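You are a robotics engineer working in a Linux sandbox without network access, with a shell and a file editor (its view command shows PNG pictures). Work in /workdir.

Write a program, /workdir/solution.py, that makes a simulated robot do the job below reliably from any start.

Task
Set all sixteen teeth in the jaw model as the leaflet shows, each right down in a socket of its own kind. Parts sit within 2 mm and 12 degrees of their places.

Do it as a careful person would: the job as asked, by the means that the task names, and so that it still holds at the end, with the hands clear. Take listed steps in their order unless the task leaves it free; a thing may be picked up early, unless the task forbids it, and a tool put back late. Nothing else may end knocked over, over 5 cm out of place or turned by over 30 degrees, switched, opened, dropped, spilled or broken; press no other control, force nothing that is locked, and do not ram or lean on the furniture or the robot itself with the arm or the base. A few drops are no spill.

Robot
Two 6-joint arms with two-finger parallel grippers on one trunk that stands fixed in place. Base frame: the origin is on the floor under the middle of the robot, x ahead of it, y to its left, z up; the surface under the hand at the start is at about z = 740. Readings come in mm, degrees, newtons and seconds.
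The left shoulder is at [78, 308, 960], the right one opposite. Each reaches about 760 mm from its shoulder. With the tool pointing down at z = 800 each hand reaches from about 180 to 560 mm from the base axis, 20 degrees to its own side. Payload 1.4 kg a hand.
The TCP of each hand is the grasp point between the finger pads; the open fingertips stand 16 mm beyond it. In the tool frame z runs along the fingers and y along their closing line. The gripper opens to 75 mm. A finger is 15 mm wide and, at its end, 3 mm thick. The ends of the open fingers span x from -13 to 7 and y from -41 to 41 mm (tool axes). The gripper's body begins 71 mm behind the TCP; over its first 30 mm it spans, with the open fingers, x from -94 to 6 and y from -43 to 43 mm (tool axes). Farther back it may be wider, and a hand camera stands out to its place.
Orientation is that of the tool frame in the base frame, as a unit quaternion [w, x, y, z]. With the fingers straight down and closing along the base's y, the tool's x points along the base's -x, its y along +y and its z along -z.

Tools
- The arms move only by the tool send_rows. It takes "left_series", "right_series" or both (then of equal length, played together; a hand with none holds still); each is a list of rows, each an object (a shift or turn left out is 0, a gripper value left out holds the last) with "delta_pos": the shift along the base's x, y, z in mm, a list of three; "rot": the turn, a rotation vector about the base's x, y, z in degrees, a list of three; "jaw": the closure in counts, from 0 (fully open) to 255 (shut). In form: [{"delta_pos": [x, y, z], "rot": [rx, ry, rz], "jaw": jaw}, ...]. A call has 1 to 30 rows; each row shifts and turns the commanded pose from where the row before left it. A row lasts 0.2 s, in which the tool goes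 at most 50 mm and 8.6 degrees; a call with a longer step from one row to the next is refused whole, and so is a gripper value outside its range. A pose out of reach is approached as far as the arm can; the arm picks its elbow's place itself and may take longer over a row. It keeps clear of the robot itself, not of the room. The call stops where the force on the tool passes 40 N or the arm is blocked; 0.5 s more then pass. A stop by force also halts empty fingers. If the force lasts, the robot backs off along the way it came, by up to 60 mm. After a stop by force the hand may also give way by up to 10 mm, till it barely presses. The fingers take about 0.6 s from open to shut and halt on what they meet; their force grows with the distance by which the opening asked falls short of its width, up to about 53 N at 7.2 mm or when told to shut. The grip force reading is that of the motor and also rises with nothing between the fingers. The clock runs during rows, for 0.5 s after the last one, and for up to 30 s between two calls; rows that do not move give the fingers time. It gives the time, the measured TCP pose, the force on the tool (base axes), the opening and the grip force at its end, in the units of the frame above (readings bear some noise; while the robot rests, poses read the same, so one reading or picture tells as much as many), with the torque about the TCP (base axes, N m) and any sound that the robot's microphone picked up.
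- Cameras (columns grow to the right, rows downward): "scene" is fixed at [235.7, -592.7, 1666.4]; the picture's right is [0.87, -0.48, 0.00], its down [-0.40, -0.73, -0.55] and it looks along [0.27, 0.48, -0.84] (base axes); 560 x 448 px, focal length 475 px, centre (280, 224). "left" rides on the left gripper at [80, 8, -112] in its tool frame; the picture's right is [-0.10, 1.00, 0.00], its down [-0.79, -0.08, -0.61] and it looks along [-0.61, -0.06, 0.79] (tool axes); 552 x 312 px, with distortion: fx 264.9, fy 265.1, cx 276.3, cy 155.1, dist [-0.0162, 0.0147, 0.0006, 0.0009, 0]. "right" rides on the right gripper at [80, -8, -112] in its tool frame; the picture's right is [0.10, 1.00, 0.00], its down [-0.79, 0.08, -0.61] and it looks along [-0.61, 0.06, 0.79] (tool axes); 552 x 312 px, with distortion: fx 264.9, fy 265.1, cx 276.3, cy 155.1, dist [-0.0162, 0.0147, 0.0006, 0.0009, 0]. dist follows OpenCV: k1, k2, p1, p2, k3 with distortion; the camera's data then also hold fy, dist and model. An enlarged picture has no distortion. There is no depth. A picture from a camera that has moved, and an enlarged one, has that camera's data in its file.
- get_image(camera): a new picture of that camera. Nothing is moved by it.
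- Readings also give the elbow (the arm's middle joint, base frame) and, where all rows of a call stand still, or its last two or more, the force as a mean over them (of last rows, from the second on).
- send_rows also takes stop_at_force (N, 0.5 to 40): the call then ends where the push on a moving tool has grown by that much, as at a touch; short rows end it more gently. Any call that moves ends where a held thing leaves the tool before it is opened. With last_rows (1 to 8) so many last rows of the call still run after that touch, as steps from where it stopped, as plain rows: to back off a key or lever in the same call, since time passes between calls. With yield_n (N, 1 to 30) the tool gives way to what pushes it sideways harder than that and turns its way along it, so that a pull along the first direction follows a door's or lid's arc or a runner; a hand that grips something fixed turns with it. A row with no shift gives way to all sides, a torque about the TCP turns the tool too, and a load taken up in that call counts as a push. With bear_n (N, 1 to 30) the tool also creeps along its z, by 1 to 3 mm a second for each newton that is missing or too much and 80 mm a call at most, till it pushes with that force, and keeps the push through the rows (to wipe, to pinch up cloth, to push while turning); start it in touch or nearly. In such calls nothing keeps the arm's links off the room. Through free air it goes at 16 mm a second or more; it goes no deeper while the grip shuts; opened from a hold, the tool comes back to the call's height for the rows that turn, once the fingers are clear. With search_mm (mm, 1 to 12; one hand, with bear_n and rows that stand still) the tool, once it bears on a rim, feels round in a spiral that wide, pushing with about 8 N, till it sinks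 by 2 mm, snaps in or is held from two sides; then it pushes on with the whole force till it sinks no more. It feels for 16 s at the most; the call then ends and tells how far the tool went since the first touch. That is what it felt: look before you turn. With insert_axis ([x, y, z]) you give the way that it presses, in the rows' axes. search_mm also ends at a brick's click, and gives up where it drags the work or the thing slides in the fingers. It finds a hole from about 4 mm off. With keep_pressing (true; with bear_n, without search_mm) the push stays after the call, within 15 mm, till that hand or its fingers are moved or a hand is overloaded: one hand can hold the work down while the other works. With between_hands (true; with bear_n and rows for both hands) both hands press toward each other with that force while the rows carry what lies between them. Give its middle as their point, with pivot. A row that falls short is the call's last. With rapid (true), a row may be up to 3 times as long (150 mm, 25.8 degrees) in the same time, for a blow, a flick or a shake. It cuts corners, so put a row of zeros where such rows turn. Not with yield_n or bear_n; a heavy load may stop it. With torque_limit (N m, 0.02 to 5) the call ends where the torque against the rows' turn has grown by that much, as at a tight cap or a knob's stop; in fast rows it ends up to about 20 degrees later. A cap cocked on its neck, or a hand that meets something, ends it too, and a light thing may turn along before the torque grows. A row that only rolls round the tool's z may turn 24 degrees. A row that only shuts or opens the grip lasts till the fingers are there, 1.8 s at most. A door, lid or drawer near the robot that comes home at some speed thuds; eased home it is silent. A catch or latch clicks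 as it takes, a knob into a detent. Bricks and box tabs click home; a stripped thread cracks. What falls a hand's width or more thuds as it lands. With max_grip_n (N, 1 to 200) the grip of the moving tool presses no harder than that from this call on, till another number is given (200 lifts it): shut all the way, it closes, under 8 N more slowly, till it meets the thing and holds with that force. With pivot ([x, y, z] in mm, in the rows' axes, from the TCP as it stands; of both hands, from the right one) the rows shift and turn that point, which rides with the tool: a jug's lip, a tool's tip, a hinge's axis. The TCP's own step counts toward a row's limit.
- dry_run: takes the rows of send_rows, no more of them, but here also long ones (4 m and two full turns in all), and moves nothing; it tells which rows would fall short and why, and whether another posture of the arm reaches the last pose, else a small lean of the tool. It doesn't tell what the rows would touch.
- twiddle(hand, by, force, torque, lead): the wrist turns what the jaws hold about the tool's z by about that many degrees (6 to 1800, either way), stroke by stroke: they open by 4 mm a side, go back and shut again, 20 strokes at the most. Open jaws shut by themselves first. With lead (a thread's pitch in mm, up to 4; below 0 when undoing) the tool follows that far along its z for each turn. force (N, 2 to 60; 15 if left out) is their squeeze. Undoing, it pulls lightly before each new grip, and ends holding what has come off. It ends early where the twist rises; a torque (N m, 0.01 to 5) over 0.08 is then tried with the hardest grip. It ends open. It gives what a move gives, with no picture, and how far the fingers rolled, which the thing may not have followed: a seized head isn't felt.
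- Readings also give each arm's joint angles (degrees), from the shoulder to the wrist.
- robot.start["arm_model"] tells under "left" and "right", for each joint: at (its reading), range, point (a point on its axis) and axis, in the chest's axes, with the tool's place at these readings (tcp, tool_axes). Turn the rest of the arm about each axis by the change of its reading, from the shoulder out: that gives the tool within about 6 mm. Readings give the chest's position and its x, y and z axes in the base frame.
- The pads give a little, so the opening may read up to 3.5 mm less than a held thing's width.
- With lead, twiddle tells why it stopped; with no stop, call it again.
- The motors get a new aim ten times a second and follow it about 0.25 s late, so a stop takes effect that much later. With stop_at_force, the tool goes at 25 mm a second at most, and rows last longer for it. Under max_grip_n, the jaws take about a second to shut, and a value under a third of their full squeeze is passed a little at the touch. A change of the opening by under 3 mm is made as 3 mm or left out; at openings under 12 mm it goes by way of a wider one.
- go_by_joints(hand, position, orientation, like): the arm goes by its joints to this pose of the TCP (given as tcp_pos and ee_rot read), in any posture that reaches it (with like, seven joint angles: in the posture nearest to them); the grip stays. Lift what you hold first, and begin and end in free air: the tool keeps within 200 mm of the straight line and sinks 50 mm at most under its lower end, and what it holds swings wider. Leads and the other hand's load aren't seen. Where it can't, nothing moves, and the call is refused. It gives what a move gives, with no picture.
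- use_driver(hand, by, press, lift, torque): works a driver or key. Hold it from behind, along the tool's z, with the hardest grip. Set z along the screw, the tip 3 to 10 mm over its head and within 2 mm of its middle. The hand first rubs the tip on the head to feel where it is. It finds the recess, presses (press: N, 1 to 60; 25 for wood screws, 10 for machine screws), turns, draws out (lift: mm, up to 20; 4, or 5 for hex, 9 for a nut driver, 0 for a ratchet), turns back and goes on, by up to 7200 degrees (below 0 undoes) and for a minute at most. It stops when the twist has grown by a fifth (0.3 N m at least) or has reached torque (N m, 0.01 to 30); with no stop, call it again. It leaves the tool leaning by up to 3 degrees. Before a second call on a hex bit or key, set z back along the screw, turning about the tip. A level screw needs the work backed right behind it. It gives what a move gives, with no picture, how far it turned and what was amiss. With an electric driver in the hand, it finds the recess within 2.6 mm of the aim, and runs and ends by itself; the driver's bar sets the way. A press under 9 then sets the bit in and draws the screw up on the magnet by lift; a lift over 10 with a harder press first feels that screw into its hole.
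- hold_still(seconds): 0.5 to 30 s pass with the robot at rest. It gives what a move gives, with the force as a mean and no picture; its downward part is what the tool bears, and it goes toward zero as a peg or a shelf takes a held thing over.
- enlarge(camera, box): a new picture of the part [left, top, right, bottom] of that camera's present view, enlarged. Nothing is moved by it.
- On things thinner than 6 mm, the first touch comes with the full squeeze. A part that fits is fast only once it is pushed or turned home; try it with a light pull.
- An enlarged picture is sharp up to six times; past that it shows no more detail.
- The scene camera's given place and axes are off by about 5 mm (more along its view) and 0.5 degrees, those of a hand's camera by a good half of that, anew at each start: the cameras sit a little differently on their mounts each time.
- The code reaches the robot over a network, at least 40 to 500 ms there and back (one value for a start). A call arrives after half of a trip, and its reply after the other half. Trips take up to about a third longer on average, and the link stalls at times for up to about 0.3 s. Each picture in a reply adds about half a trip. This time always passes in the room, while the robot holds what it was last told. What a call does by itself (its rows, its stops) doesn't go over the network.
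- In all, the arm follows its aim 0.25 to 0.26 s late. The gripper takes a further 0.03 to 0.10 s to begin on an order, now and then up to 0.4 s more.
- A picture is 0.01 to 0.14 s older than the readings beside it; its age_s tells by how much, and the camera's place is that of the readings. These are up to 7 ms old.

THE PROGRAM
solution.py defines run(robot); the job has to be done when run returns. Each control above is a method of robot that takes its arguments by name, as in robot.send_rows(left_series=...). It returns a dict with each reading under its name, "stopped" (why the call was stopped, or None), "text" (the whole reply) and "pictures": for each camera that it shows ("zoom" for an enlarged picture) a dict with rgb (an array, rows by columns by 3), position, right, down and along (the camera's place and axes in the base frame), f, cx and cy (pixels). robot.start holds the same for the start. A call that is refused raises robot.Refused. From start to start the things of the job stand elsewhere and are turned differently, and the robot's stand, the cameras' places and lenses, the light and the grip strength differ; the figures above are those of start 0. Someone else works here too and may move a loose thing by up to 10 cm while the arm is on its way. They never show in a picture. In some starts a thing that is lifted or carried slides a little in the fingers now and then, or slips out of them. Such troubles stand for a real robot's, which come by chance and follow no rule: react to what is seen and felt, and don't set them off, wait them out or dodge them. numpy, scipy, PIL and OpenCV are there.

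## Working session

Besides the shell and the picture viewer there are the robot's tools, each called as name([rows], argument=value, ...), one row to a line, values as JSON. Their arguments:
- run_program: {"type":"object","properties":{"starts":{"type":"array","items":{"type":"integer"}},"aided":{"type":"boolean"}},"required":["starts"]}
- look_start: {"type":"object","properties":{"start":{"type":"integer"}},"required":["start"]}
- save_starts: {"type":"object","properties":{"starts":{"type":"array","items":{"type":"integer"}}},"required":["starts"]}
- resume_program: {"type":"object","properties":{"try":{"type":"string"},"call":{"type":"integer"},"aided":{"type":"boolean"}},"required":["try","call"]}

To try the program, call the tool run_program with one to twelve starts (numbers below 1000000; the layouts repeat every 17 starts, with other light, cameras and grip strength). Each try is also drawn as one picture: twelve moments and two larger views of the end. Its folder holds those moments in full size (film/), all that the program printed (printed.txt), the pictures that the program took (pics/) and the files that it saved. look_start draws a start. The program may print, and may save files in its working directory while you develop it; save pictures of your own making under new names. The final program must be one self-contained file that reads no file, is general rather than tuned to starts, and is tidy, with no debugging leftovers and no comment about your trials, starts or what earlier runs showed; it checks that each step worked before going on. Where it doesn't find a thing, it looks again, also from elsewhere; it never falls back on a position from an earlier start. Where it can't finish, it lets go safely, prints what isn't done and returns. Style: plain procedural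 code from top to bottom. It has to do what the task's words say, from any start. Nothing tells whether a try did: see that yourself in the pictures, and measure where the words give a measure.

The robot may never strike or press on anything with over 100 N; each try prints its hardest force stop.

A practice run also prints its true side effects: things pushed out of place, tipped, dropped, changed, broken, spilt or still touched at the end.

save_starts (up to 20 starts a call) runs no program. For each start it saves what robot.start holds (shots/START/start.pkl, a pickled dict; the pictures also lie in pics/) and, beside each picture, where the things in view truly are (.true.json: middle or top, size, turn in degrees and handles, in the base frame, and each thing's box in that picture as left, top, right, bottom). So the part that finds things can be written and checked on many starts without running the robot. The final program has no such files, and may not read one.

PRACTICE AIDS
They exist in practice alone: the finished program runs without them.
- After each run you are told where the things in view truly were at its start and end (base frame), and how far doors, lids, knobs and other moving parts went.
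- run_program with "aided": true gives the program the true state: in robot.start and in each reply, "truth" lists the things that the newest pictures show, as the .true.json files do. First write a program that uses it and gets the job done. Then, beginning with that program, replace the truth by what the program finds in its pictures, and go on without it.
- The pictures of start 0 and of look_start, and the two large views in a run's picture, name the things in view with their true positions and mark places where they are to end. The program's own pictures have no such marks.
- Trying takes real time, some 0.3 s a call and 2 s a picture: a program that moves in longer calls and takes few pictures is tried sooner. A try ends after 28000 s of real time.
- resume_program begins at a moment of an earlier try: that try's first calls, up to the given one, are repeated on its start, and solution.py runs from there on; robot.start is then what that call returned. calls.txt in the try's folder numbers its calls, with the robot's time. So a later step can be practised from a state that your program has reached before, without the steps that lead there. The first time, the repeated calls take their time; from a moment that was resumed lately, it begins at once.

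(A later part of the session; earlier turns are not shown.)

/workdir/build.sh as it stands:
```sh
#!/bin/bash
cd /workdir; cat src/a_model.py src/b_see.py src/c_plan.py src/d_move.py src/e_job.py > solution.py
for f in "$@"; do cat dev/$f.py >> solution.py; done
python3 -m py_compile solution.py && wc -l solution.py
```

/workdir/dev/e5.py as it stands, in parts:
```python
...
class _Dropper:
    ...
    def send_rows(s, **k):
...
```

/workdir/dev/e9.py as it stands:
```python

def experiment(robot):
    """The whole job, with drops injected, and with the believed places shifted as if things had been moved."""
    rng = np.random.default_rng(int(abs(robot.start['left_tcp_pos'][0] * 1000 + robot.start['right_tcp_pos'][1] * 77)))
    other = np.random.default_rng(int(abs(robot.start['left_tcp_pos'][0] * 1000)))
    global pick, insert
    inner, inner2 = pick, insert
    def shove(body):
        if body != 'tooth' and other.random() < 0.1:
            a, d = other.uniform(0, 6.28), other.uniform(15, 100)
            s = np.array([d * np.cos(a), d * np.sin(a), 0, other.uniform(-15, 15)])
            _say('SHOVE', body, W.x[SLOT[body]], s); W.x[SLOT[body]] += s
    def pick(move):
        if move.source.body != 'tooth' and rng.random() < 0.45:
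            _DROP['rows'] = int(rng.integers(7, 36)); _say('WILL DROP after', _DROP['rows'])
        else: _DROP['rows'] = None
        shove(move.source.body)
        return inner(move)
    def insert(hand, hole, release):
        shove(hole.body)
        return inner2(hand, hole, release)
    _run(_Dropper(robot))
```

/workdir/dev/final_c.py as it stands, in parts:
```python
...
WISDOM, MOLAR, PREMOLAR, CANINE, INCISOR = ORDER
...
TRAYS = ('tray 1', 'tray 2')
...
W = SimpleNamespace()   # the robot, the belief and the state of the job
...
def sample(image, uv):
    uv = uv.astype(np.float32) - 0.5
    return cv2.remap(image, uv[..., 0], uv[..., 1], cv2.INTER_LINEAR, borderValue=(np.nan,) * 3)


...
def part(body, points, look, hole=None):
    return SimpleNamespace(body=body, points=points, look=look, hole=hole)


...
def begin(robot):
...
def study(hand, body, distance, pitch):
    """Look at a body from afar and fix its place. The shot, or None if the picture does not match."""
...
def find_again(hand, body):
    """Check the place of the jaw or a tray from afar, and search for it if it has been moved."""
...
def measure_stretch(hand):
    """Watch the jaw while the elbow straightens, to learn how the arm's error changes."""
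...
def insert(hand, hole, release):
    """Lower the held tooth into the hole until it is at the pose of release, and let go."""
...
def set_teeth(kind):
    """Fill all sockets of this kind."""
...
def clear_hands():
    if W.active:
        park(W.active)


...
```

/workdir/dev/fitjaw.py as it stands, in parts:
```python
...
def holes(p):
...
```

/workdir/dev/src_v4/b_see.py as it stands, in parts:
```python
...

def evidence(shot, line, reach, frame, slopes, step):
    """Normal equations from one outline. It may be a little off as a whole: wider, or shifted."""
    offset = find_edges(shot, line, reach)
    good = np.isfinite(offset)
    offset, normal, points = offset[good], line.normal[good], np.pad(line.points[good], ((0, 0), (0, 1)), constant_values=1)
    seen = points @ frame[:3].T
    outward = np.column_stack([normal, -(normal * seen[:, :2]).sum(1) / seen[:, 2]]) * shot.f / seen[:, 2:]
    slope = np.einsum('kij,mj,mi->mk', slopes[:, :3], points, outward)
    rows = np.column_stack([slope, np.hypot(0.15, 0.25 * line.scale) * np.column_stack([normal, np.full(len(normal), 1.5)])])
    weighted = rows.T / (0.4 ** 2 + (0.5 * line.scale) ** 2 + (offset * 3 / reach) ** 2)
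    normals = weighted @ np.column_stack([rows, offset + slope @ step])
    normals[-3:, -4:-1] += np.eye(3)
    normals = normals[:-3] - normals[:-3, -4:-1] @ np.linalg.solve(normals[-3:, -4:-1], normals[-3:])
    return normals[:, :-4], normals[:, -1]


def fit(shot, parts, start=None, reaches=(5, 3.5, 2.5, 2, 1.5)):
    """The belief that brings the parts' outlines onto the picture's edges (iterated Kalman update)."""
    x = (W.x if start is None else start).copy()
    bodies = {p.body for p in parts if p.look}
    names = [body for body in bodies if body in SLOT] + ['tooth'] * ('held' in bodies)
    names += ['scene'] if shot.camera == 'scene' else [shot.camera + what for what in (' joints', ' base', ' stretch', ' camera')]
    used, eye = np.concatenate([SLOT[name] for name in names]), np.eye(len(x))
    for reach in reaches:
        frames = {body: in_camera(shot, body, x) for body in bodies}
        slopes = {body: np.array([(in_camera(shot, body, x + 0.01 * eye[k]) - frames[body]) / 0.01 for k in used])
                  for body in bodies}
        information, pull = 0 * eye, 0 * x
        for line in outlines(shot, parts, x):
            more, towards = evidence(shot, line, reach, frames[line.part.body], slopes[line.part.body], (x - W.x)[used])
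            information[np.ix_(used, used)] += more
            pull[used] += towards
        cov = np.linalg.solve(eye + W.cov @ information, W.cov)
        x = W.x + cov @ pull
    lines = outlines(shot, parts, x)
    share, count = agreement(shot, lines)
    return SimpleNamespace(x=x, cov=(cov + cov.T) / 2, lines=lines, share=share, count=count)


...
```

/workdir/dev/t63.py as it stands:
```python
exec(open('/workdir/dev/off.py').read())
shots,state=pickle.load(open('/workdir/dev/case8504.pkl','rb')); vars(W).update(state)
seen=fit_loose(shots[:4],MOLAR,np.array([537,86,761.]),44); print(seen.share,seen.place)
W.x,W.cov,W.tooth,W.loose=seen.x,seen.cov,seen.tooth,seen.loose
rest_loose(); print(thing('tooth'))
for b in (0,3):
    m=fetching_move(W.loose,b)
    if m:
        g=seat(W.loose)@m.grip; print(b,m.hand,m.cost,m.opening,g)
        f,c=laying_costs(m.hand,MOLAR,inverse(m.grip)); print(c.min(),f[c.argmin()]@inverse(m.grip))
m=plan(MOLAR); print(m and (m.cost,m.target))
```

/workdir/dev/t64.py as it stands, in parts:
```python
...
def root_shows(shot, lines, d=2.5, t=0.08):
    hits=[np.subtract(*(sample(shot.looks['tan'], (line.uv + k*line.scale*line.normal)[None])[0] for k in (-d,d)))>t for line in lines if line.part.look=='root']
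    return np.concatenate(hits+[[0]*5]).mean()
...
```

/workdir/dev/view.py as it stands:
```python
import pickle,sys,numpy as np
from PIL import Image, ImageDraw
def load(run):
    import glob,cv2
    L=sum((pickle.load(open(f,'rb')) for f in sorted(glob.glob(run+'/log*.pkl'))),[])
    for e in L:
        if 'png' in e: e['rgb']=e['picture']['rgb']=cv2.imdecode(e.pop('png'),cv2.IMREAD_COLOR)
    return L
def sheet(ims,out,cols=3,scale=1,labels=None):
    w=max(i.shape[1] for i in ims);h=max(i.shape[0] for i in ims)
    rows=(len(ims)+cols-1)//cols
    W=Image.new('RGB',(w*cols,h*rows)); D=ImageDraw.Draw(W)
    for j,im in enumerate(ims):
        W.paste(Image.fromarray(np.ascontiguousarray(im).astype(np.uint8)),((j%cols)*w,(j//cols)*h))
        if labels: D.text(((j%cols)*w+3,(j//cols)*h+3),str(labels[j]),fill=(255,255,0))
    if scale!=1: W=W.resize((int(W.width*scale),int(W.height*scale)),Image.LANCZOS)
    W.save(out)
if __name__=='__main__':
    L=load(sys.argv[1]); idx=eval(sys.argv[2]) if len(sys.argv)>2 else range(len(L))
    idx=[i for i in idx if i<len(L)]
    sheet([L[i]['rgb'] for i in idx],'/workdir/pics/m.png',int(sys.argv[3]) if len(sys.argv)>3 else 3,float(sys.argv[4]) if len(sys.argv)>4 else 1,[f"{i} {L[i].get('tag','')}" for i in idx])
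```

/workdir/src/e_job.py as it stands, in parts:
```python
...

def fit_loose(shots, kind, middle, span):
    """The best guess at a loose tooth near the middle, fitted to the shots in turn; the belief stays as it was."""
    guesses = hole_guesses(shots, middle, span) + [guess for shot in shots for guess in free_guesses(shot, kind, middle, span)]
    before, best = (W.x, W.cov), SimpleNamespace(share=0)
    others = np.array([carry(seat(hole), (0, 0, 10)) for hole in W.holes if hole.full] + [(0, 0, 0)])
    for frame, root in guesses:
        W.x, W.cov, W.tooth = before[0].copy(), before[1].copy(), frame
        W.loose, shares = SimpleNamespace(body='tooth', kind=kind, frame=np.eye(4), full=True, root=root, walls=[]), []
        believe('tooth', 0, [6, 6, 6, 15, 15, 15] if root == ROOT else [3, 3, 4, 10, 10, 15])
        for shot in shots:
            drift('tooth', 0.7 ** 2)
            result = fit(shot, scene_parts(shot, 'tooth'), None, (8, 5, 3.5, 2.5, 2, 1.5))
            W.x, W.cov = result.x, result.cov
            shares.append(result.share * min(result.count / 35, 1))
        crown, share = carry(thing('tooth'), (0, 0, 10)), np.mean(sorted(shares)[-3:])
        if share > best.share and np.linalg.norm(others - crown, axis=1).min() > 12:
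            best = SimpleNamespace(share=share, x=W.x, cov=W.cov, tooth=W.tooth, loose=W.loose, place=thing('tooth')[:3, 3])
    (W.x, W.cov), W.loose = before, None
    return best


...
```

```bash
cd /workdir; cat > dev/t66.py <<'E'
import pickle,numpy as np
np.set_printoptions(suppress=True,linewidth=170,precision=2)
O=sum((pickle.load(open(f'/workdir/dev/hyp{k}.pkl','rb')) for k in (0,1)),[])
top=lambda a: np.mean(sorted(a)[-3:])
new=lambda h: top(h[0]+np.maximum(h[1]-0.6,0)/2)
for run,idx,ok,kind,H,truth in O:
    if not H: continue
    b=max(H,key=lambda h:top(h[0])); c=max(H,key=new)
    d=np.linalg.norm(b[2][:3,3]-c[2][:3,3]); roll=abs(b[2][:3,0]@c[2][:3,0])
    if (top(b[0])>0.5)!=(new(c)>0.5) or (new(c)>0.5 and (d>2 or roll<0.9)) or 0.46<new(c)<0.55: print(run[-11:],idx and idx[0],ok,kind[:3],'%.2f %.2f'%(top(b[0]),top(b[1])),b[3],b[2][:3,3].round(),'-> %.2f (%.2f %.2f)'%(new(c),top(c[0]),top(c[1])),c[3],c[2][:3,3].round(),'roll %.2f'%roll)
E
python3 dev/t66.py
```

```text
8504 None True mol 0.48 0.85 27.7 [537.  87. 762.] -> 0.60 (0.48 0.85) 27.7 [537.  87. 762.] roll 1.00
8504 None True mol 0.48 0.50 27.7 [552.  86. 763.] -> 0.56 (0.47 0.81) 27.7 [537.  88. 765.] roll 0.13
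021_start11 118 False can 0.43 0.59 27.7 [477.  80. 766.] -> 0.47 (0.43 0.59) 27.7 [477.  80. 766.] roll 1.00
021_start11 149 False inc 0.47 0.36 27.7 [570.  42. 763.] -> 0.47 (0.47 0.36) 27.7 [570.  42. 763.] roll 1.00
/021_start2 77 True mol 0.54 0.00 0 [616. -45. 806.] -> 0.54 (0.54 0.00) 0 [616. -45. 806.] roll 1.00
023_start12 29 False wis 0.47 0.00 27.7 [785.  89. 751.] -> 0.47 (0.47 0.00) 27.7 [785.  89. 751.] roll 1.00
021_start12 41 True wis 0.52 0.81 27.7 [508. 135. 760.] -> 0.62 (0.52 0.88) 27.7 [509. 134. 760.] roll 0.27
/022_start5 146 True inc 0.47 0.57 27.7 [512. 123. 762.] -> 0.49 (0.47 0.57) 27.7 [512. 123. 762.] roll 1.00
/023_start5 195 False inc 0.46 0.47 27.7 [583. -37. 765.] -> 0.46 (0.46 0.47) 27.7 [583. -37. 765.] roll 1.00
/023_start5 214 False inc 0.48 0.47 27.7 [557. 149. 766.] -> 0.48 (0.48 0.47) 27.7 [557. 149. 766.] roll 1.00
```

```bash
cd /workdir; cat > /tmp/e.py <<'E'
exec(open('/workdir/dev/ed.py').read())
s=open('/workdir/src/e_job.py').read()
old='''def fit_loose(shots, kind, middle, span):'''
new='''def root_shows(shot, lines):
    """The share of a root's outline that has the root's colour just inside it and not just outside."""
    hits = [np.zeros(5)]
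    for line in lines:
        if line.part.look == 'root':
            inner, outer = sample(shot.looks['tan'], np.array([line.uv + d * line.scale * line.normal for d in (-2.5, 2.5)]))
            hits.append(inner - outer > 0.08)
    return np.concatenate(hits).mean()


def fit_loose(shots, kind, middle, span):'''
assert s.count(old)==1; s=s.replace(old,new)
old='''            shares.append(result.share * min(result.count / 35, 1))
'''
new='''            shares.append(result.share * min(result.count / 35, 1) + max(root_shows(shot, result.lines) - 0.6, 0) / 2)
'''
assert s.count(old)==1; s=s.replace(old,new)
open('/workdir/src/e_job.py','w').write(s)
E
python3 /tmp/e.py; python3 dev/t63.py | head -6; ./build.sh
```

```text
0.5987227971710699 [537.29  86.59 761.61]
[[ -0.93  -0.32   0.18 536.52]
 [ -0.34   0.93  -0.11  86.33]
 [ -0.14  -0.16  -0.98 763.22]
 [  0.     0.     0.     1.  ]]
0 right 3.1388407977400075 48.0 [[  0.2   -0.98   0.09 537.24]
1487 solution.py
```

run_program(starts=[8504])

```text
start 8504: the program ran to its end; ended at 788 s after 452 calls; force stops 0; side effects: none; picture: runs/033_start8504/film.png
truly, at the start (base frame, mm): incisor tooth middle [497.0, -406.0, 776.0], turned -85.0 degrees; incisor tooth middle [477.0, 252.0, 776.0], turned -92.0 degrees; incisor tooth middle [541.0, 192.0, 776.0], turned -92.0 degrees; incisor tooth middle [558.0, -342.0, 776.0], turned -85.0 degrees; canine tooth middle [544.0, 308.0, 778.0], turned -92.0 degrees; canine tooth middle [503.0, -464.0, 778.0], turned -85.0 degrees; premolar tooth middle [475.0, 194.0, 774.0], turned -92.0 degrees; premolar tooth middle [487.0, -291.0, 774.0], turned -85.0 degrees; premolar tooth middle [563.0, -400.0, 774.0], turned -85.0 degrees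; premolar tooth middle [539.0, 134.0, 774.0], turned -92.0 degrees; molar tooth middle [478.0, 310.0, 773.0], turned -92.0 degrees; molar tooth middle [568.0, -458.0, 773.0], turned -85.0 degrees; molar tooth middle [492.0, -348.0, 773.0], turned -85.0 degrees; molar tooth middle [543.0, 250.0, 773.0], turned -92.0 degrees; wisdom tooth middle [553.0, -285.0, 772.0], turned -85.0 degrees; wisdom tooth middle [473.0, 136.0, 772.0], turned -92.0 degrees
truly, at the end (base frame, mm): incisor tooth middle [500.0, -49.0, 802.0], turned 76.0 degrees; incisor tooth middle [501.0, -90.0, 802.0], turned -71.0 degrees; incisor tooth middle [498.0, -69.0, 802.0], turned -88.0 degrees; incisor tooth middle [508.0, -29.0, 802.0], turned 60.0 degrees; canine tooth middle [514.0, -109.0, 804.0], turned 136.0 degrees; canine tooth middle [524.0, -13.0, 804.0], turned 32.0 degrees; premolar tooth middle [547.0, -3.0, 800.0], turned 20.0 degrees; premolar tooth middle [533.0, -124.0, 800.0], turned -32.0 degrees; premolar tooth middle [554.0, -136.0, 800.0], turned -26.0 degrees; premolar tooth middle [569.0, 5.0, 800.0], turned 13.0 degrees; molar tooth middle [599.0, 10.0, 799.0], turned -171.0 degrees; molar tooth middle [617.0, -161.0, 799.0], turned -19.0 degrees; molar tooth middle [582.0, -148.0, 799.0], turned -21.0 degrees; molar tooth middle [636.0, 15.0, 799.0], turned 7.0 degrees; wisdom tooth middle [648.0, -172.0, 798.0], turned -19.0 degrees; wisdom tooth middle [669.0, 19.0, 798.0], turned 8.0 degrees
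All sixteen teeth are set.
```

```bash
cd /workdir; cat runs/033_start8504/printed.txt; sed -n 144,156p runs/033_start8504/calls.txt; cat dev/chk.py
```

```text
All sixteen teeth are set.
144 266.0 s send_rows
145 266.9 s send_rows
146 267.7 s send_rows
147 268.6 s send_rows
148 270.1 s send_rows
149 272.0 s send_rows
150 272.1 s enlarge
151 276.6 s send_rows
152 276.7 s enlarge
153 279.0 s send_rows
154 279.1 s enlarge
155 280.4 s send_rows
156 281.3 s send_rows
import numpy as np,sys
from scipy.optimize import least_squares, linear_sum_assignment
exec(open('/workdir/src/a_model.py').read())
K=[INCISOR]*4+[CANINE]*2+[PREMOLAR]*4+[MOLAR]*4+[WISDOM]*2
S=[(k,x,s*y,s*a) for s in (1,-1) for k,x,y,a in SOCKETS]; P=np.array([s[1:] for s in S])
for line in sys.stdin:
    n,*v=line.split(); T=np.array(v,float).reshape(16,3)
    d=T[14:,:2].mean(0)-T[:4,:2].mean(0); p=np.array([*T[:4,:2].mean(0),np.degrees(np.arctan2(d[1],d[0]))])
    at=lambda p: carry(flat(p[0],p[1],0,p[2]),P*[1,1,0])[:,:2]
    j=linear_sum_assignment(np.linalg.norm(T[:,None,:2]-at(p),axis=2))[1]
    p=least_squares(lambda p:(at(p)[j]-T[:,:2]).ravel(),p).x
    print(n,'kinds',all(S[b][0]==k for b,k in zip(j,K)),'max mm %.1f'%np.linalg.norm(at(p)[j]-T[:,:2],axis=1).max(),'max deg %.1f'%abs((T[:,2]-P[j,2]-p[2]+90)%180-90).max())
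```

```bash
cd /workdir; sed -n 126,152p runs/032_start8504/calls.txt | tr '\n' ';'; head -3 runs/032_start8504/calls.txt; cat > dev/mk12.py <<'E'
import pickle,base64,numpy as np
from types import SimpleNamespace
shots,state=pickle.load(open('/workdir/dev/case8504.pkl','rb'))
keep=dict(x=state['x'].tolist(),cov=state['cov'].tolist(),gains={k:v.tolist() for k,v in state['gains'].items()},mount={k:v.tolist() for k,v in state['mount'].items()},kinds=[h.kind for h in state['holes']])
open('/workdir/dev/e12.py','w').write('''
_K = %r
def experiment(robot):
    start = dict(robot.send_rows(left_series=[{'jaw': 0}], right_series=[{'jaw': 0}]))
    start['pictures'] = {c: robot.get_image(camera=c)['pictures'][c] for c in ('left', 'right', 'scene')}
    robot.start = start; begin(robot)
    W.x, W.cov = np.array(_K['x']), np.array(_K['cov']); W.gains = {k: np.float32(v) for k, v in _K['gains'].items()}
    for h, k in zip(W.holes, _K['kinds']): h.kind = k
    W.found, W.measured, W.active = {'jaw', *TRAYS}, {'left'}, 'left'
    for i in (7, 15, 14): W.holes[i].full = True
    for i in _GONE: W.holes[i].full = False
    find_again('right', 'tray 2')
    for distance, pitch in ((380, 0), (300, 35)): study('right', 'jaw', distance, pitch)
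    measure_stretch('right')
    W.astray = np.array([520, 100, 860.])
    print(set_teeth(MOLAR))
    clear_hands()
_GONE = %s
''' % (keep,'(19, 21, 28, 25)'))
for i,h in enumerate(state['holes']):
    if h.body!='jaw' and h.kind in('molar','wisdom tooth'): print(i,h.body,h.kind,h.frame[:2,3])
E
python3 dev/mk12.py; python3 - <<'E'
import sys; sys.path.insert(0,'/workdir/dev')
from view import sheet
from PIL import Image
import numpy as np,glob
print(glob.glob('/workdir/runs/032_start8504/film/*')[-4:])
ims=[np.array(Image.open(f'/workdir/runs/032_start8504/pics/{n}_zoom.png').convert('RGB')) for n in (111,113,143,150)]
sheet(ims,'/workdir/pics/m.png',4,0.6)
E
```

```text
126 232.7 s send_rows;127 234.9 s send_rows;128 235.0 s enlarge;129 239.2 s send_rows;130 239.3 s enlarge;131 243.5 s send_rows;132 243.7 s enlarge;133 248.5 s send_rows;134 248.6 s enlarge;135 256.2 s send_rows;136 256.4 s enlarge;137 260.9 s send_rows;138 261.1 s enlarge;139 265.3 s send_rows;140 265.4 s enlarge;141 270.2 s send_rows;142 270.3 s enlarge;143 278.5 s send_rows;144 278.7 s enlarge;145 282.0 s send_rows;146 282.2 s enlarge;147 285.1 s send_rows;148 285.4 s enlarge;149 289.1 s send_rows;150 289.3 s enlarge;151 291.7 s send_rows;152 296.8 s send_rows;1 3.4 s send_rows
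2 9.4 s send_rows
3 9.5 s get_image
16 tray 1 molar [-87. -33.]
19 tray 1 wisdom tooth [ 87. -33.]
21 tray 1 molar [-29.  33.]
25 tray 2 molar [-29. -33.]
28 tray 2 wisdom tooth [-87.  33.]
31 tray 2 molar [87. 33.]
['/workdir/runs/032_start8504/film/04_154s.png', '/workdir/runs/032_start8504/film/11_899s.png', '/workdir/runs/032_start8504/film/07_362s.png', '/workdir/runs/032_start8504/film/06_285s.png']
```

View /workdir/pics/m.png

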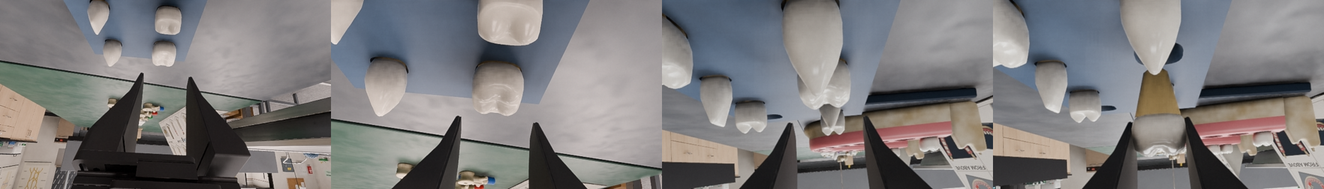

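```bash
cd /workdir; sed -n 112,129p runs/032_start8504/calls.txt | tr '\n' ';'; ls runs/032_start8504/pics | grep zoom.png | awk -F_ '$1<=155' | wc -l; head -125 runs/032_start8504/calls.txt | grep -c enlarge; sed -i 's/^_GONE.*/_GONE = (19, 21, 28, 31)/' dev/e12.py; ./build.sh hooks e12
```

```text
112 205.1 s send_rows;113 211.8 s send_rows;114 215.4 s send_rows;115 215.5 s enlarge;116 217.3 s send_rows;117 217.4 s enlarge;118 218.8 s send_rows;119 219.9 s send_rows;120 220.7 s send_rows;121 222.2 s send_rows;122 224.0 s send_rows;123 224.2 s enlarge;124 230.4 s send_rows;125 231.5 s send_rows;126 232.7 s send_rows;127 234.9 s send_rows;128 235.0 s enlarge;129 239.2 s send_rows;39
38
1599 solution.py
```

resume_program(try="032_start8504", call=127)

```text
start 8504: the program ran to its end; ended at 532 s after 141 calls; force stops 0; side effects: none; picture: runs/034_start8504/film.png
truly, at the start (base frame, mm): incisor tooth middle [497.0, -406.0, 776.0], turned -85.0 degrees; incisor tooth middle [477.0, 252.0, 776.0], turned -92.0 degrees; incisor tooth middle [541.0, 192.0, 776.0], turned -92.0 degrees; incisor tooth middle [558.0, -342.0, 776.0], turned -85.0 degrees; canine tooth middle [544.0, 308.0, 778.0], turned -92.0 degrees; canine tooth middle [503.0, -464.0, 778.0], turned -85.0 degrees; premolar tooth middle [475.0, 194.0, 774.0], turned -92.0 degrees; premolar tooth middle [487.0, -291.0, 774.0], turned -85.0 degrees; premolar tooth middle [563.0, -400.0, 774.0], turned -85.0 degrees; premolar tooth middle [539.0, 134.0, 774.0], turned -92.0 degrees; molar tooth middle [478.0, 310.0, 773.0], turned -92.0 degrees; molar tooth middle [568.0, -458.0, 773.0], turned -85.0 degrees; molar tooth middle [492.0, -348.0, 773.0], turned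 -85.0 degrees; molar tooth middle [543.0, 250.0, 773.0], turned -92.0 degrees; wisdom tooth middle [553.0, -285.0, 772.0], turned -85.0 degrees; wisdom tooth middle [473.0, 136.0, 772.0], turned -92.0 degrees
truly, at the end (base frame, mm): incisor tooth middle [497.0, -406.0, 776.0], turned -85.0 degrees; incisor tooth middle [477.0, 252.0, 776.0], turned -92.0 degrees; incisor tooth middle [541.0, 192.0, 776.0], turned -92.0 degrees; incisor tooth middle [558.0, -342.0, 776.0], turned -85.0 degrees; canine tooth middle [544.0, 308.0, 778.0], turned -92.0 degrees; canine tooth middle [503.0, -464.0, 778.0], turned -85.0 degrees; premolar tooth middle [475.0, 194.0, 774.0], turned -92.0 degrees; premolar tooth middle [487.0, -291.0, 774.0], turned -85.0 degrees; premolar tooth middle [563.0, -400.0, 774.0], turned -85.0 degrees; premolar tooth middle [539.0, 134.0, 774.0], turned -94.0 degrees; molar tooth middle [599.0, 11.0, 799.0], turned -171.0 degrees; molar tooth middle [617.0, -161.0, 799.0], turned -19.0 degrees; molar tooth middle [582.0, -148.0, 799.0], turned -22.0 degrees; molar tooth middle [636.0, 16.0, 799.0], turned -175.0 degrees; wisdom tooth middle [649.0, -172.0, 798.0], turned -20.0 degrees; wisdom tooth middle [669.0, 20.0, 798.0], turned 6.0 degrees
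molar: the tooth does not look as expected
True
```

```bash
cd /workdir; grep -v "steer\|   pic " runs/034_start8504/trace.txt | cut -c1-230 | head -40; grep -A12 "^PICK" runs/034_start8504/trace.txt | head -60 | grep "pic" | cut -c1-150
```

```text
  FIND_AGAIN [0.2s call 8] tray 2 [ 529.5  -371.04  776.    -83.44]
   loose pics [7] share 0.81 [537.21  86.41 762.32] root 27.7 [1.3s]
   loose pics [7, 8, 9, 10] share 0.61 [536.8   88.4  765.05] root 27.7 [5.0s]
  MEASURE_TOOTH [5.3s call 27] True at [537.21  86.41 762.32] -> [537.45  88.57 763.67] axis [ 0.2  -0.1  -0.97] loose True
  FIND_TOOTH [6.8s call 27] True
  PLAN [1.3s call 27] 
PICK call 27 t 290.0 right loose(root 27.7) -> None grip rot [-32.72 -40.15 -74.07] open 48 cost 3.1 seat [537.45  88.57 763.67] axis [ 0.2  -0.1  -0.97] -> None
  BACK_OFF [0.0s call 37] 
   loose pics [13] share 0.63 [551.19  87.5  756.83] root 27.7 [1.4s]
   loose pics [13, 14, 15, 16] share 0.60 [536.77  89.08 764.26] root 27.7 [3.9s]
  MEASURE_TOOTH [4.1s call 47] True at [551.19  87.5  756.83] -> [537.16  89.17 763.46] axis [ 0.18 -0.09 -0.98] loose True
  FIND_TOOTH [5.6s call 47] True
  PLAN [1.2s call 47] 
PICK call 47 t 350.8 left loose(root 27.7) -> None grip rot [ 20.88  -0.55 106.51] open 48 cost 0.9 seat [537.16  89.17 763.46] axis [ 0.18 -0.09 -0.98] -> None
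  LAY_DOWN [0.1s call 62] [325.   100.   766.59]
   loose pics [19] share 0.75 [319.6   81.11 752.48] root 27.7 [1.2s]
   loose pics [19, 20, 21, 22] share 0.83 [319.26  81.75 752.54] root 27.7 [2.6s]
  MEASURE_TOOTH [2.9s call 71] True at [319.6   81.11 752.48] -> [318.37  81.71 754.21] axis [0.58 0.77 0.25] loose True
  FIND_TOOTH [4.2s call 71] True
  PLAN [1.6s call 71] 
PICK call 71 t 406.7 left loose(root 27.7) -> jaw#6:mol grip rot [  0. 129.   0.] open 41 cost 1.6 seat [318.37  81.71 754.21] axis [0.58 0.77 0.25] -> [637.73  19.23 801.63]
  PLACE cost [0.56] at [0. 0. 4.] rot [0. 0. 0.] gap 30.1
  INSERT [0.4s call 91] jaw#6:mol
  CHECK_SEAT [0.0s call 92] jaw#6:mol True
  PLAN [0.6s call 92] 
PICK call 92 t 446.0 right tray 2#25:mol -> jaw#13:mol grip rot [  0. 156.   0.] open 41 cost 0.6 seat [ 495.76 -347.76  775.94] axis [0. 0. 1.] -> [ 586.07 -145.24  801.59]
  PLACE cost [0.57] at [0. 0. 4.] rot [0. 0. 0.] gap 29.9
  INSERT [0.5s call 117] jaw#13:mol
  CHECK_SEAT [0.0s call 118] jaw#13:mol True
  PLAN [0.2s call 118] 
PICK call 118 t 486.9 left tray 1#16:mol -> jaw#5:mol grip rot [168.04  -0.   -64.51] open 41 cost 1.1 seat [476.79 311.7  776.25] axis [0. 0. 1.] -> [601.16  13.33 801.58]
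  PLACE cost [0.64] at [0. 0. 4.] rot [  0.  -0. 180.] gap 29.9
  INSERT [0.4s call 138] jaw#5:mol
  CHECK_SEAT [0.0s call 139] jaw#5:mol True
END 532.2 {'scene': [0.0, 0.0, 0.0, 0.0, 0.0, 0.0], 'tooth': [-0.4, -0.0, 0.9, -1.4, 1.2, -0.1], 'jaw': [501.0, -57.1, 801.6, -5.5], 'tray 1': [507.6, 224.0, 776.3, -91.2], 'tray 2': [531.6, -372.7, 775.9, -84.1], 'left joints': [
SEATS [('inc', [502.1, -46.6, 801.6], 77), ('inc', [509.6, -27.2, 801.6], 59), ('can', [525.9, -10.8, 801.6], 32), ('pre', [548.2, -0.1, 801.6], 21), ('pre', [571.0, 7.3, 801.6], 14), ('mol', [600.9, 13.4, 801.6], 10), ('mol', [63
   pic 11 refresh share 0.37/99 att  tooth moved [ 0.01  2.18 -3.89] x [-0.11 -1.58 -1.69  9.37 -8.28  5.24]
   pic 13 refresh share 0.97/367 att  tray 1 moved [-1.95  0.36 -0.52]
   loose pics [13] share 0.63 [551.19  87.5  756.83] root 27.7 [1.4s]
   pic 14 refresh share 0.92/74 att  tray 1 moved [ 1.86 -0.29  0.01]
   pic 15 refresh share 0.89/266 att  tray 1 moved [-0.33 -1.45 -1.78]
   pic 16 refresh share 0.87/470 att  tray 1 moved [-0.33  1.74  1.8 ]
   loose pics [13, 14, 15, 16] share 0.60 [536.77  89.08 764.26] root 27.7 [3.9s]
   pic 17 refresh share 0.37/57 att  tooth moved [-0.07  0.11  1.12] x [ 2.71 -1.45 -1.33  8.08 -6.93  2.12]
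   pic 18 refresh share 0.39/54 att  tooth moved [-0.35  0.02  1.38] x [ 2.67 -1.49 -1.27  8.02 -6.64  1.94]
   pic 19 refresh share 0.90/421 att  tray 1 moved [-1.17 -2.09 -1.86]
   loose pics [19] share 0.75 [319.6   81.11 752.48] root 27.7 [1.2s]
   pic 23 refresh share 0.85/96 att  tooth moved [ 0.26  1.99 -1.69] x [ 1.05  1.27 -0.64 -3.13 -4.37  1.87]
   pic 24 refresh share 0.88/112 att  tooth moved [ 0.08  0.5  -0.2 ] x [ 1.07  1.28 -0.63 -2.73 -4.2   1.99]
   pic 25 see_held share 0.78/113 att  held moved [ 0.01 -0.   -0.  ] x [ 0. -0. -0.  0.  0.  0.]
   pic 26 refresh share 0.88/417 att  jaw moved [4.23 0.42 5.13]
   pic 26 see_held share 0.49/112 att  held moved [-0.12  0.13  0.52] x [-0.06  0.12  0.49 -0.28 -0.74  0.04]
   pic 29 refresh share 0.83/505 att  tray 2 moved [ 0.52 -1.14 -1.7 ]
   pic 30 refresh share 0.90/492 att  tray 2 moved [ 0.37 -0.29 -0.3 ]
   pic 31 see_held share 0.71/105 att  held moved [-0.06 -0.02  0.24] x [ 0.   -0.02  0.2   0.16 -1.   -0.15]
   pic 32 refresh share 0.90/355 att  jaw moved [ 2.23 -3.24  0.48]
   pic 32 see_held share 0.59/105 att  held moved [-0.08  0.17 -0.11] x [-0.07  0.15 -0.06  0.13 -0.82 -0.1 ]
   pic 35 refresh share 0.90/717 att  tray 1 moved [-2.2  -2.2  -2.38]
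   pic 36 refresh share 0.66/192 att  tray 1 moved [0.51 0.02 0.1 ]
```

```bash
cd /workdir; cat > /tmp/e.py <<'E'
s=open('/workdir/src/e_job.py').read()
a=s.index('def root_shows'); b=s.index('def fit_loose')
s=s[:a]+s[b:]
old=" + max(root_shows(shot, result.lines) - 0.6, 0) / 2)"
assert s.count(old)==1; s=s.replace(old,')')
open('/workdir/src/e_job.py','w').write(s)
s=open('/workdir/src/b_see.py').read()
old='def evidence(shot, line'
new='''def root_credit(shot, lines):
    """A loose tooth's crown may lie in shadow, so it also counts if the root's colour ends at the root's outline."""
    hits = [np.zeros(5)]
    for line in lines:
        if (line.part.body, line.part.look) == ('tooth', 'root'):
            inner, outer = sample(shot.looks['tan'], np.array([line.uv + d * line.scale * line.normal for d in (-2.5, 2.5)]))
            hits.append(inner - outer > 0.08)
    return max(np.concatenate(hits).mean() - 0.6, 0) / 2


def evidence(shot, line'''
assert s.count(old)==1; s=s.replace(old,new)
old='lines=lines, share=share, count=count)'
assert s.count(old)==1; s=s.replace(old,'lines=lines, share=share + root_credit(shot, lines), count=count)')
open('/workdir/src/b_see.py','w').write(s)
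E
python3 /tmp/e.py; python3 dev/t63.py | head -1; sed 's/other.random() < 0.1/other.random() < 0.0/' dev/e9.py > dev/e13.py; ./build.sh hooks e5 e13; df -h /workdir | tail -1
```

```text
0.5987227971710699 [537.29  86.59 761.61]
1620 solution.py
/dev/vda        252G  6.3G   75G   8% /
```

run_program(starts=[8504,8501,8507,8511,8515,6813])

```text
start 8504: the program ran to its end; ended at 1281 s after 718 calls; force stops 0; side effects: none; picture: runs/035_start8504/film.png
truly, at the start (base frame, mm): incisor tooth middle [497.0, -406.0, 776.0], turned -85.0 degrees; incisor tooth middle [477.0, 252.0, 776.0], turned -92.0 degrees; incisor tooth middle [541.0, 192.0, 776.0], turned -92.0 degrees; incisor tooth middle [558.0, -342.0, 776.0], turned -85.0 degrees; canine tooth middle [544.0, 308.0, 778.0], turned -92.0 degrees; canine tooth middle [503.0, -464.0, 778.0], turned -85.0 degrees; premolar tooth middle [475.0, 194.0, 774.0], turned -92.0 degrees; premolar tooth middle [487.0, -291.0, 774.0], turned -85.0 degrees; premolar tooth middle [563.0, -400.0, 774.0], turned -85.0 degrees; premolar tooth middle [539.0, 134.0, 774.0], turned -92.0 degrees; molar tooth middle [478.0, 310.0, 773.0], turned -92.0 degrees; molar tooth middle [568.0, -458.0, 773.0], turned -85.0 degrees; molar tooth middle [492.0, -348.0, 773.0], turned -85.0 degrees; molar tooth middle [543.0, 250.0, 773.0], turned -92.0 degrees; wisdom tooth middle [553.0, -285.0, 772.0], turned -85.0 degrees; wisdom tooth middle [473.0, 136.0, 772.0], turned -92.0 degrees
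truly, at the end (base frame, mm): incisor tooth middle [500.0, -48.0, 802.0], turned 77.0 degrees; incisor tooth middle [501.0, -90.0, 802.0], turned -71.0 degrees; incisor tooth middle [498.0, -69.0, 802.0], turned -88.0 degrees; incisor tooth middle [508.0, -29.0, 802.0], turned 59.0 degrees; canine tooth middle [514.0, -109.0, 804.0], turned 136.0 degrees; canine tooth middle [524.0, -13.0, 804.0], turned -149.0 degrees; premolar tooth middle [547.0, -2.0, 800.0], turned -160.0 degrees; premolar tooth middle [554.0, -136.0, 800.0], turned -26.0 degrees; premolar tooth middle [533.0, -124.0, 800.0], turned -32.0 degrees; premolar tooth middle [570.0, 5.0, 800.0], turned -166.0 degrees; molar tooth middle [599.0, 10.0, 799.0], turned -171.0 degrees; molar tooth middle [582.0, -148.0, 799.0], turned 158.0 degrees; molar tooth middle [617.0, -161.0, 799.0], turned 161.0 degrees; molar tooth middle [636.0, 15.0, 799.0], turned 7.0 degrees; wisdom tooth middle [649.0, -172.0, 798.0], turned -19.0 degrees; wisdom tooth middle [669.0, 20.0, 798.0], turned 6.0 degrees
molar: the tooth slipped from the fingers
molar: the tooth slipped from the fingers
premolar: the tooth slipped from the fingers
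premolar: the tooth slipped from the fingers
premolar: the tooth slipped from the fingers
canine: the tooth slipped from the fingers
incisor: the tooth slipped from the fingers
incisor: the tooth slipped from the fingers
All sixteen teeth are set.

start 8501: the program ran to its end; ended at 1385 s after 722 calls; force stops 0; side effects: none; picture: runs/035_start8501/film.png
truly, at the start (base frame, mm): incisor tooth middle [447.0, -360.0, 776.0], turned -84.0 degrees; incisor tooth middle [459.0, 334.0, 776.0], turned -121.0 degrees; incisor tooth middle [485.0, 250.0, 776.0], turned -121.0 degrees; incisor tooth middle [507.0, -296.0, 776.0], turned -84.0 degrees; canine tooth middle [545.0, 349.0, 778.0], turned -121.0 degrees; canine tooth middle [452.0, -418.0, 778.0], turned -84.0 degrees; premolar tooth middle [428.0, 284.0, 774.0], turned -121.0 degrees; premolar tooth middle [435.0, -245.0, 774.0], turned -84.0 degrees; premolar tooth middle [512.0, -354.0, 774.0], turned -84.0 degrees; premolar tooth middle [455.0, 200.0, 774.0], turned -121.0 degrees; molar tooth middle [489.0, 383.0, 773.0], turned -121.0 degrees; molar tooth middle [518.0, -411.0, 773.0], turned -84.0 degrees; molar tooth middle [441.0, -302.0, 773.0], turned -84.0 degrees; molar tooth middle [515.0, 299.0, 773.0], turned -121.0 degrees; wisdom tooth middle [501.0, -238.0, 772.0], turned -84.0 degrees; wisdom tooth middle [398.0, 235.0, 772.0], turned -121.0 degrees
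truly, at the end (base frame, mm): incisor tooth middle [496.0, 21.0, 802.0], turned 61.0 degrees; incisor tooth middle [487.0, -19.0, 802.0], turned 93.0 degrees; incisor tooth middle [492.0, -40.0, 802.0], turned 111.0 degrees; incisor tooth middle [489.0, 2.0, 802.0], turned 78.0 degrees; canine tooth middle [512.0, 38.0, 804.0], turned -147.0 degrees; canine tooth middle [505.0, -58.0, 804.0], turned -42.0 degrees; premolar tooth middle [534.0, 49.0, 800.0], turned -157.0 degrees; premolar tooth middle [526.0, -73.0, 800.0], turned 150.0 degrees; premolar tooth middle [546.0, -84.0, 800.0], turned -24.0 degrees; premolar tooth middle [557.0, 57.0, 800.0], turned 15.0 degrees; molar tooth middle [587.0, 64.0, 799.0], turned -169.0 degrees; molar tooth middle [610.0, -107.0, 799.0], turned -17.0 degrees; molar tooth middle [575.0, -95.0, 799.0], turned -20.0 degrees; molar tooth middle [623.0, 70.0, 799.0], turned -171.0 degrees; wisdom tooth middle [642.0, -117.0, 799.0], turned 73.0 degrees; wisdom tooth middle [657.0, 75.0, 798.0], turned -172.0 degrees
wisdom tooth: the tooth slipped from the fingers
molar: the tooth slipped from the fingers
molar: the tooth slipped from the fingers
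premolar: the tooth slipped from the fingers
premolar: the tooth slipped from the fingers
incisor: the tooth slipped from the fingers
incisor: the jaw does not look as expected
All sixteen teeth are set.

start 8507: the program ran to its end; ended at 1865 s after 941 calls; force stops 0; side effects: none; picture: runs/035_start8507/film.png
truly, at the start (base frame, mm): incisor tooth middle [438.0, -206.0, 776.0], turned -88.0 degrees; incisor tooth middle [424.0, 443.0, 776.0], turned -41.0 degrees; incisor tooth middle [511.0, 454.0, 776.0], turned -41.0 degrees; incisor tooth middle [503.0, -146.0, 776.0], turned -88.0 degrees; canine tooth middle [424.0, 531.0, 778.0], turned -41.0 degrees; canine tooth middle [440.0, -264.0, 778.0], turned -88.0 degrees; premolar tooth middle [467.0, 404.0, 774.0], turned -41.0 degrees; premolar tooth middle [435.0, -90.0, 774.0], turned -88.0 degrees; premolar tooth middle [504.0, -204.0, 774.0], turned -88.0 degrees; premolar tooth middle [555.0, 416.0, 774.0], turned -41.0 degrees; molar tooth middle [380.0, 481.0, 773.0], turned -41.0 degrees; molar tooth middle [506.0, -262.0, 773.0], turned -88.0 degrees; molar tooth middle [437.0, -148.0, 773.0], turned -88.0 degrees; molar tooth middle [467.0, 492.0, 773.0], turned -41.0 degrees; wisdom tooth middle [501.0, -88.0, 772.0], turned -88.0 degrees; wisdom tooth middle [511.0, 366.0, 772.0], turned -41.0 degrees
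truly, at the end (base frame, mm): incisor tooth middle [473.0, 153.0, 802.0], turned -100.0 degrees; incisor tooth middle [477.0, 111.0, 802.0], turned -69.0 degrees; incisor tooth middle [487.0, 93.0, 802.0], turned -51.0 degrees; incisor tooth middle [472.0, 132.0, 802.0], turned -84.0 degrees; canine tooth middle [505.0, 79.0, 804.0], turned 156.0 degrees; canine tooth middle [483.0, 174.0, 804.0], turned -128.0 degrees; premolar tooth middle [520.0, 205.0, 800.0], turned 33.0 degrees; premolar tooth middle [529.0, 72.0, 800.0], turned -13.0 degrees; premolar tooth middle [501.0, 190.0, 800.0], turned -141.0 degrees; premolar tooth middle [552.0, 68.0, 800.0], turned -6.0 degrees; molar tooth middle [620.0, 65.0, 799.0], turned 0.0 degrees; molar tooth middle [583.0, 66.0, 799.0], turned 176.0 degrees; molar tooth middle [579.0, 238.0, 799.0], turned -153.0 degrees; molar tooth middle [546.0, 221.0, 799.0], turned -152.0 degrees; wisdom tooth middle [653.0, 65.0, 799.0], turned -89.0 degrees; wisdom tooth middle [609.0, 253.0, 798.0], turned 26.0 degrees
wisdom tooth: the tooth slipped from the fingers
molar: the tooth slipped from the fingers
molar: the tooth slipped from the fingers
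molar: the tooth slipped from the fingers
molar: the tooth slipped from the fingers
premolar: the tooth slipped from the fingers
premolar: the tooth slipped from the fingers
canine: the tooth slipped from the fingers
canine: the tooth slipped from the fingers
incisor: the tooth slipped from the fingers
All sixteen teeth are set.

start 8511: the program ran to its end; ended at 543 s after 292 calls; force stops 0; side effects: none; picture: runs/035_start8511/film.png
truly, at the start (base frame, mm): incisor tooth middle [459.0, -216.0, 776.0], turned -66.0 degrees; incisor tooth middle [363.0, 407.0, 776.0], turned -42.0 degrees; incisor tooth middle [450.0, 417.0, 776.0], turned -42.0 degrees; incisor tooth middle [495.0, -136.0, 776.0], turned -66.0 degrees; canine tooth middle [365.0, 495.0, 778.0], turned -42.0 degrees; canine tooth middle [482.0, -269.0, 778.0], turned -66.0 degrees; premolar tooth middle [406.0, 368.0, 774.0], turned -42.0 degrees; premolar tooth middle [411.0, -111.0, 774.0], turned -66.0 degrees; premolar tooth middle [519.0, -189.0, 774.0], turned -66.0 degrees; premolar tooth middle [493.0, 378.0, 774.0], turned -42.0 degrees; molar tooth middle [320.0, 446.0, 773.0], turned -42.0 degrees; molar tooth middle [543.0, -242.0, 773.0], turned -66.0 degrees; molar tooth middle [435.0, -163.0, 773.0], turned -66.0 degrees; molar tooth middle [407.0, 456.0, 773.0], turned -42.0 degrees; wisdom tooth middle [471.0, -83.0, 772.0], turned -66.0 degrees; wisdom tooth middle [449.0, 329.0, 772.0], turned -42.0 degrees
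truly, at the end (base frame, mm): incisor tooth middle [458.0, -216.0, 776.0], turned -66.0 degrees; incisor tooth middle [363.0, 407.0, 776.0], turned -42.0 degrees; incisor tooth middle [450.0, 417.0, 776.0], turned -42.0 degrees; incisor tooth middle [495.0, -136.0, 776.0], turned -66.0 degrees; canine tooth middle [364.0, 495.0, 778.0], turned -42.0 degrees; canine tooth middle [482.0, -269.0, 778.0], turned -66.0 degrees; premolar tooth middle [406.0, 368.0, 774.0], turned -42.0 degrees; premolar tooth middle [411.0, -111.0, 774.0], turned -66.0 degrees; premolar tooth middle [519.0, -189.0, 774.0], turned -66.0 degrees; premolar tooth middle [493.0, 378.0, 774.0], turned -42.0 degrees; molar tooth middle [320.0, 446.0, 773.0], turned -42.0 degrees; molar tooth middle [543.0, -242.0, 773.0], turned -66.0 degrees; molar tooth middle [729.0, 156.0, 754.0], turned 12.0 degrees; molar tooth middle [558.0, 214.0, 799.0], turned 26.0 degrees; wisdom tooth middle [659.0, 54.0, 798.0], turned 178.0 degrees; wisdom tooth middle [622.0, 244.0, 798.0], turned 24.0 degrees
wisdom tooth: the tooth slipped from the fingers
wisdom tooth: the tooth slipped from the fingers
molar: the tooth slipped from the fingers
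molar: the tooth slipped from the fingers
molar: the tooth slipped from the fingers
molar: no hand can bring the tooth to a socket
Not set: 3 x molar, 4 x premolar, 2 x canine, 4 x incisor

start 8515: the program ran to its end; ended at 1339 s after 616 calls; force stops 0; side effects: none; picture: runs/035_start8515/film.png
truly, at the start (base frame, mm): incisor tooth middle [536.0, -325.0, 776.0], turned -103.0 degrees; incisor tooth middle [507.0, 329.0, 776.0], turned -103.0 degrees; incisor tooth middle [558.0, 258.0, 776.0], turned -103.0 degrees; incisor tooth middle [614.0, -283.0, 776.0], turned -103.0 degrees; canine tooth middle [584.0, 371.0, 778.0], turned -103.0 degrees; canine tooth middle [523.0, -381.0, 778.0], turned -103.0 degrees; premolar tooth middle [494.0, 273.0, 774.0], turned -103.0 degrees; premolar tooth middle [563.0, -212.0, 774.0], turned -103.0 degrees; premolar tooth middle [601.0, -340.0, 774.0], turned -103.0 degrees; premolar tooth middle [546.0, 202.0, 774.0], turned -103.0 degrees; molar tooth middle [520.0, 386.0, 773.0], turned -103.0 degrees; molar tooth middle [588.0, -396.0, 773.0], turned -103.0 degrees; molar tooth middle [550.0, -268.0, 773.0], turned -103.0 degrees; molar tooth middle [571.0, 315.0, 773.0], turned -103.0 degrees; wisdom tooth middle [627.0, -227.0, 772.0], turned -103.0 degrees; wisdom tooth middle [481.0, 216.0, 772.0], turned -103.0 degrees
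truly, at the end (base frame, mm): incisor tooth middle [536.0, -325.0, 776.0], turned -103.0 degrees; incisor tooth middle [507.0, 330.0, 776.0], turned -103.0 degrees; incisor tooth middle [558.0, 258.0, 776.0], turned -103.0 degrees; incisor tooth middle [614.0, -283.0, 776.0], turned -103.0 degrees; canine tooth middle [584.0, 371.0, 778.0], turned -103.0 degrees; canine tooth middle [523.0, -381.0, 778.0], turned -103.0 degrees; premolar tooth middle [565.0, 67.0, 800.0], turned -162.0 degrees; premolar tooth middle [559.0, -74.0, 800.0], turned 158.0 degrees; premolar tooth middle [601.0, -340.0, 774.0], turned -103.0 degrees; molar tooth middle [631.0, 83.0, 799.0], turned -169.0 degrees; molar tooth middle [624.0, -95.0, 799.0], turned 165.0 degrees; molar tooth middle [588.0, -84.0, 799.0], turned -18.0 degrees; molar tooth middle [595.0, 75.0, 799.0], turned -167.0 degrees; wisdom tooth middle [656.0, -103.0, 798.0], turned 165.0 degrees; wisdom tooth middle [663.0, 89.0, 798.0], turned -170.0 degrees; yellow filler cap middle [365.0, 665.0, 748.0], turned -2.0 degrees
wisdom tooth: the tooth slipped from the fingers
molar: the tooth slipped from the fingers
molar: the tooth slipped from the fingers
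premolar: the tooth slipped from the fingers
premolar: the tooth slipped from the fingers
premolar: the tooth is not to be found
Not set: 2 x premolar, 2 x canine, 4 x incisor

start 6813: the program ran to its end; ended at 1315 s after 712 calls; force stops 0; side effects: none; picture: runs/035_start6813/film.png
truly, at the start (base frame, mm): incisor tooth middle [497.0, -208.0, 776.0], turned -96.0 degrees; incisor tooth middle [455.0, 466.0, 776.0], turned -88.0 degrees; incisor tooth middle [523.0, 410.0, 776.0], turned -88.0 degrees; incisor tooth middle [569.0, -157.0, 776.0], turned -96.0 degrees; canine tooth middle [519.0, 526.0, 778.0], turned -88.0 degrees; canine tooth middle [491.0, -265.0, 778.0], turned -96.0 degrees; premolar tooth middle [457.0, 408.0, 774.0], turned -88.0 degrees; premolar tooth middle [509.0, -92.0, 774.0], turned -96.0 degrees; premolar tooth middle [563.0, -214.0, 774.0], turned -96.0 degrees; premolar tooth middle [525.0, 352.0, 774.0], turned -88.0 degrees; molar tooth middle [453.0, 524.0, 773.0], turned -88.0 degrees; molar tooth middle [557.0, -272.0, 773.0], turned -96.0 degrees; molar tooth middle [503.0, -150.0, 773.0], turned -96.0 degrees; molar tooth middle [521.0, 468.0, 773.0], turned -88.0 degrees; wisdom tooth middle [574.0, -99.0, 772.0], turned -96.0 degrees; wisdom tooth middle [459.0, 350.0, 772.0], turned -88.0 degrees
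truly, at the end (base frame, mm): incisor tooth middle [498.0, 133.0, 802.0], turned -84.0 degrees; incisor tooth middle [503.0, 113.0, 802.0], turned 112.0 degrees; incisor tooth middle [513.0, 95.0, 802.0], turned 129.0 degrees; incisor tooth middle [499.0, 154.0, 802.0], turned -101.0 degrees; canine tooth middle [532.0, 81.0, 804.0], turned -24.0 degrees; canine tooth middle [509.0, 175.0, 804.0], turned -129.0 degrees; premolar tooth middle [555.0, 74.0, 800.0], turned -13.0 degrees; premolar tooth middle [526.0, 192.0, 800.0], turned -139.0 degrees; premolar tooth middle [579.0, 70.0, 800.0], turned 174.0 degrees; premolar tooth middle [545.0, 207.0, 800.0], turned -146.0 degrees; molar tooth middle [572.0, 222.0, 799.0], turned -151.0 degrees; molar tooth middle [610.0, 68.0, 799.0], turned 179.0 degrees; molar tooth middle [646.0, 68.0, 799.0], turned 1.0 degrees; molar tooth middle [604.0, 240.0, 799.0], turned -153.0 degrees; wisdom tooth middle [634.0, 256.0, 798.0], turned -153.0 degrees; wisdom tooth middle [680.0, 68.0, 798.0], turned -179.0 degrees
molar: the tooth slipped from the fingers
molar: the tooth slipped from the fingers
premolar: the tooth slipped from the fingers
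premolar: the tooth slipped from the fingers
canine: the tooth slipped from the fingers
canine: the tooth slipped from the fingers
incisor: the tooth slipped from the fingers
incisor: the tooth slipped from the fingers
All sixteen teeth are set.
```

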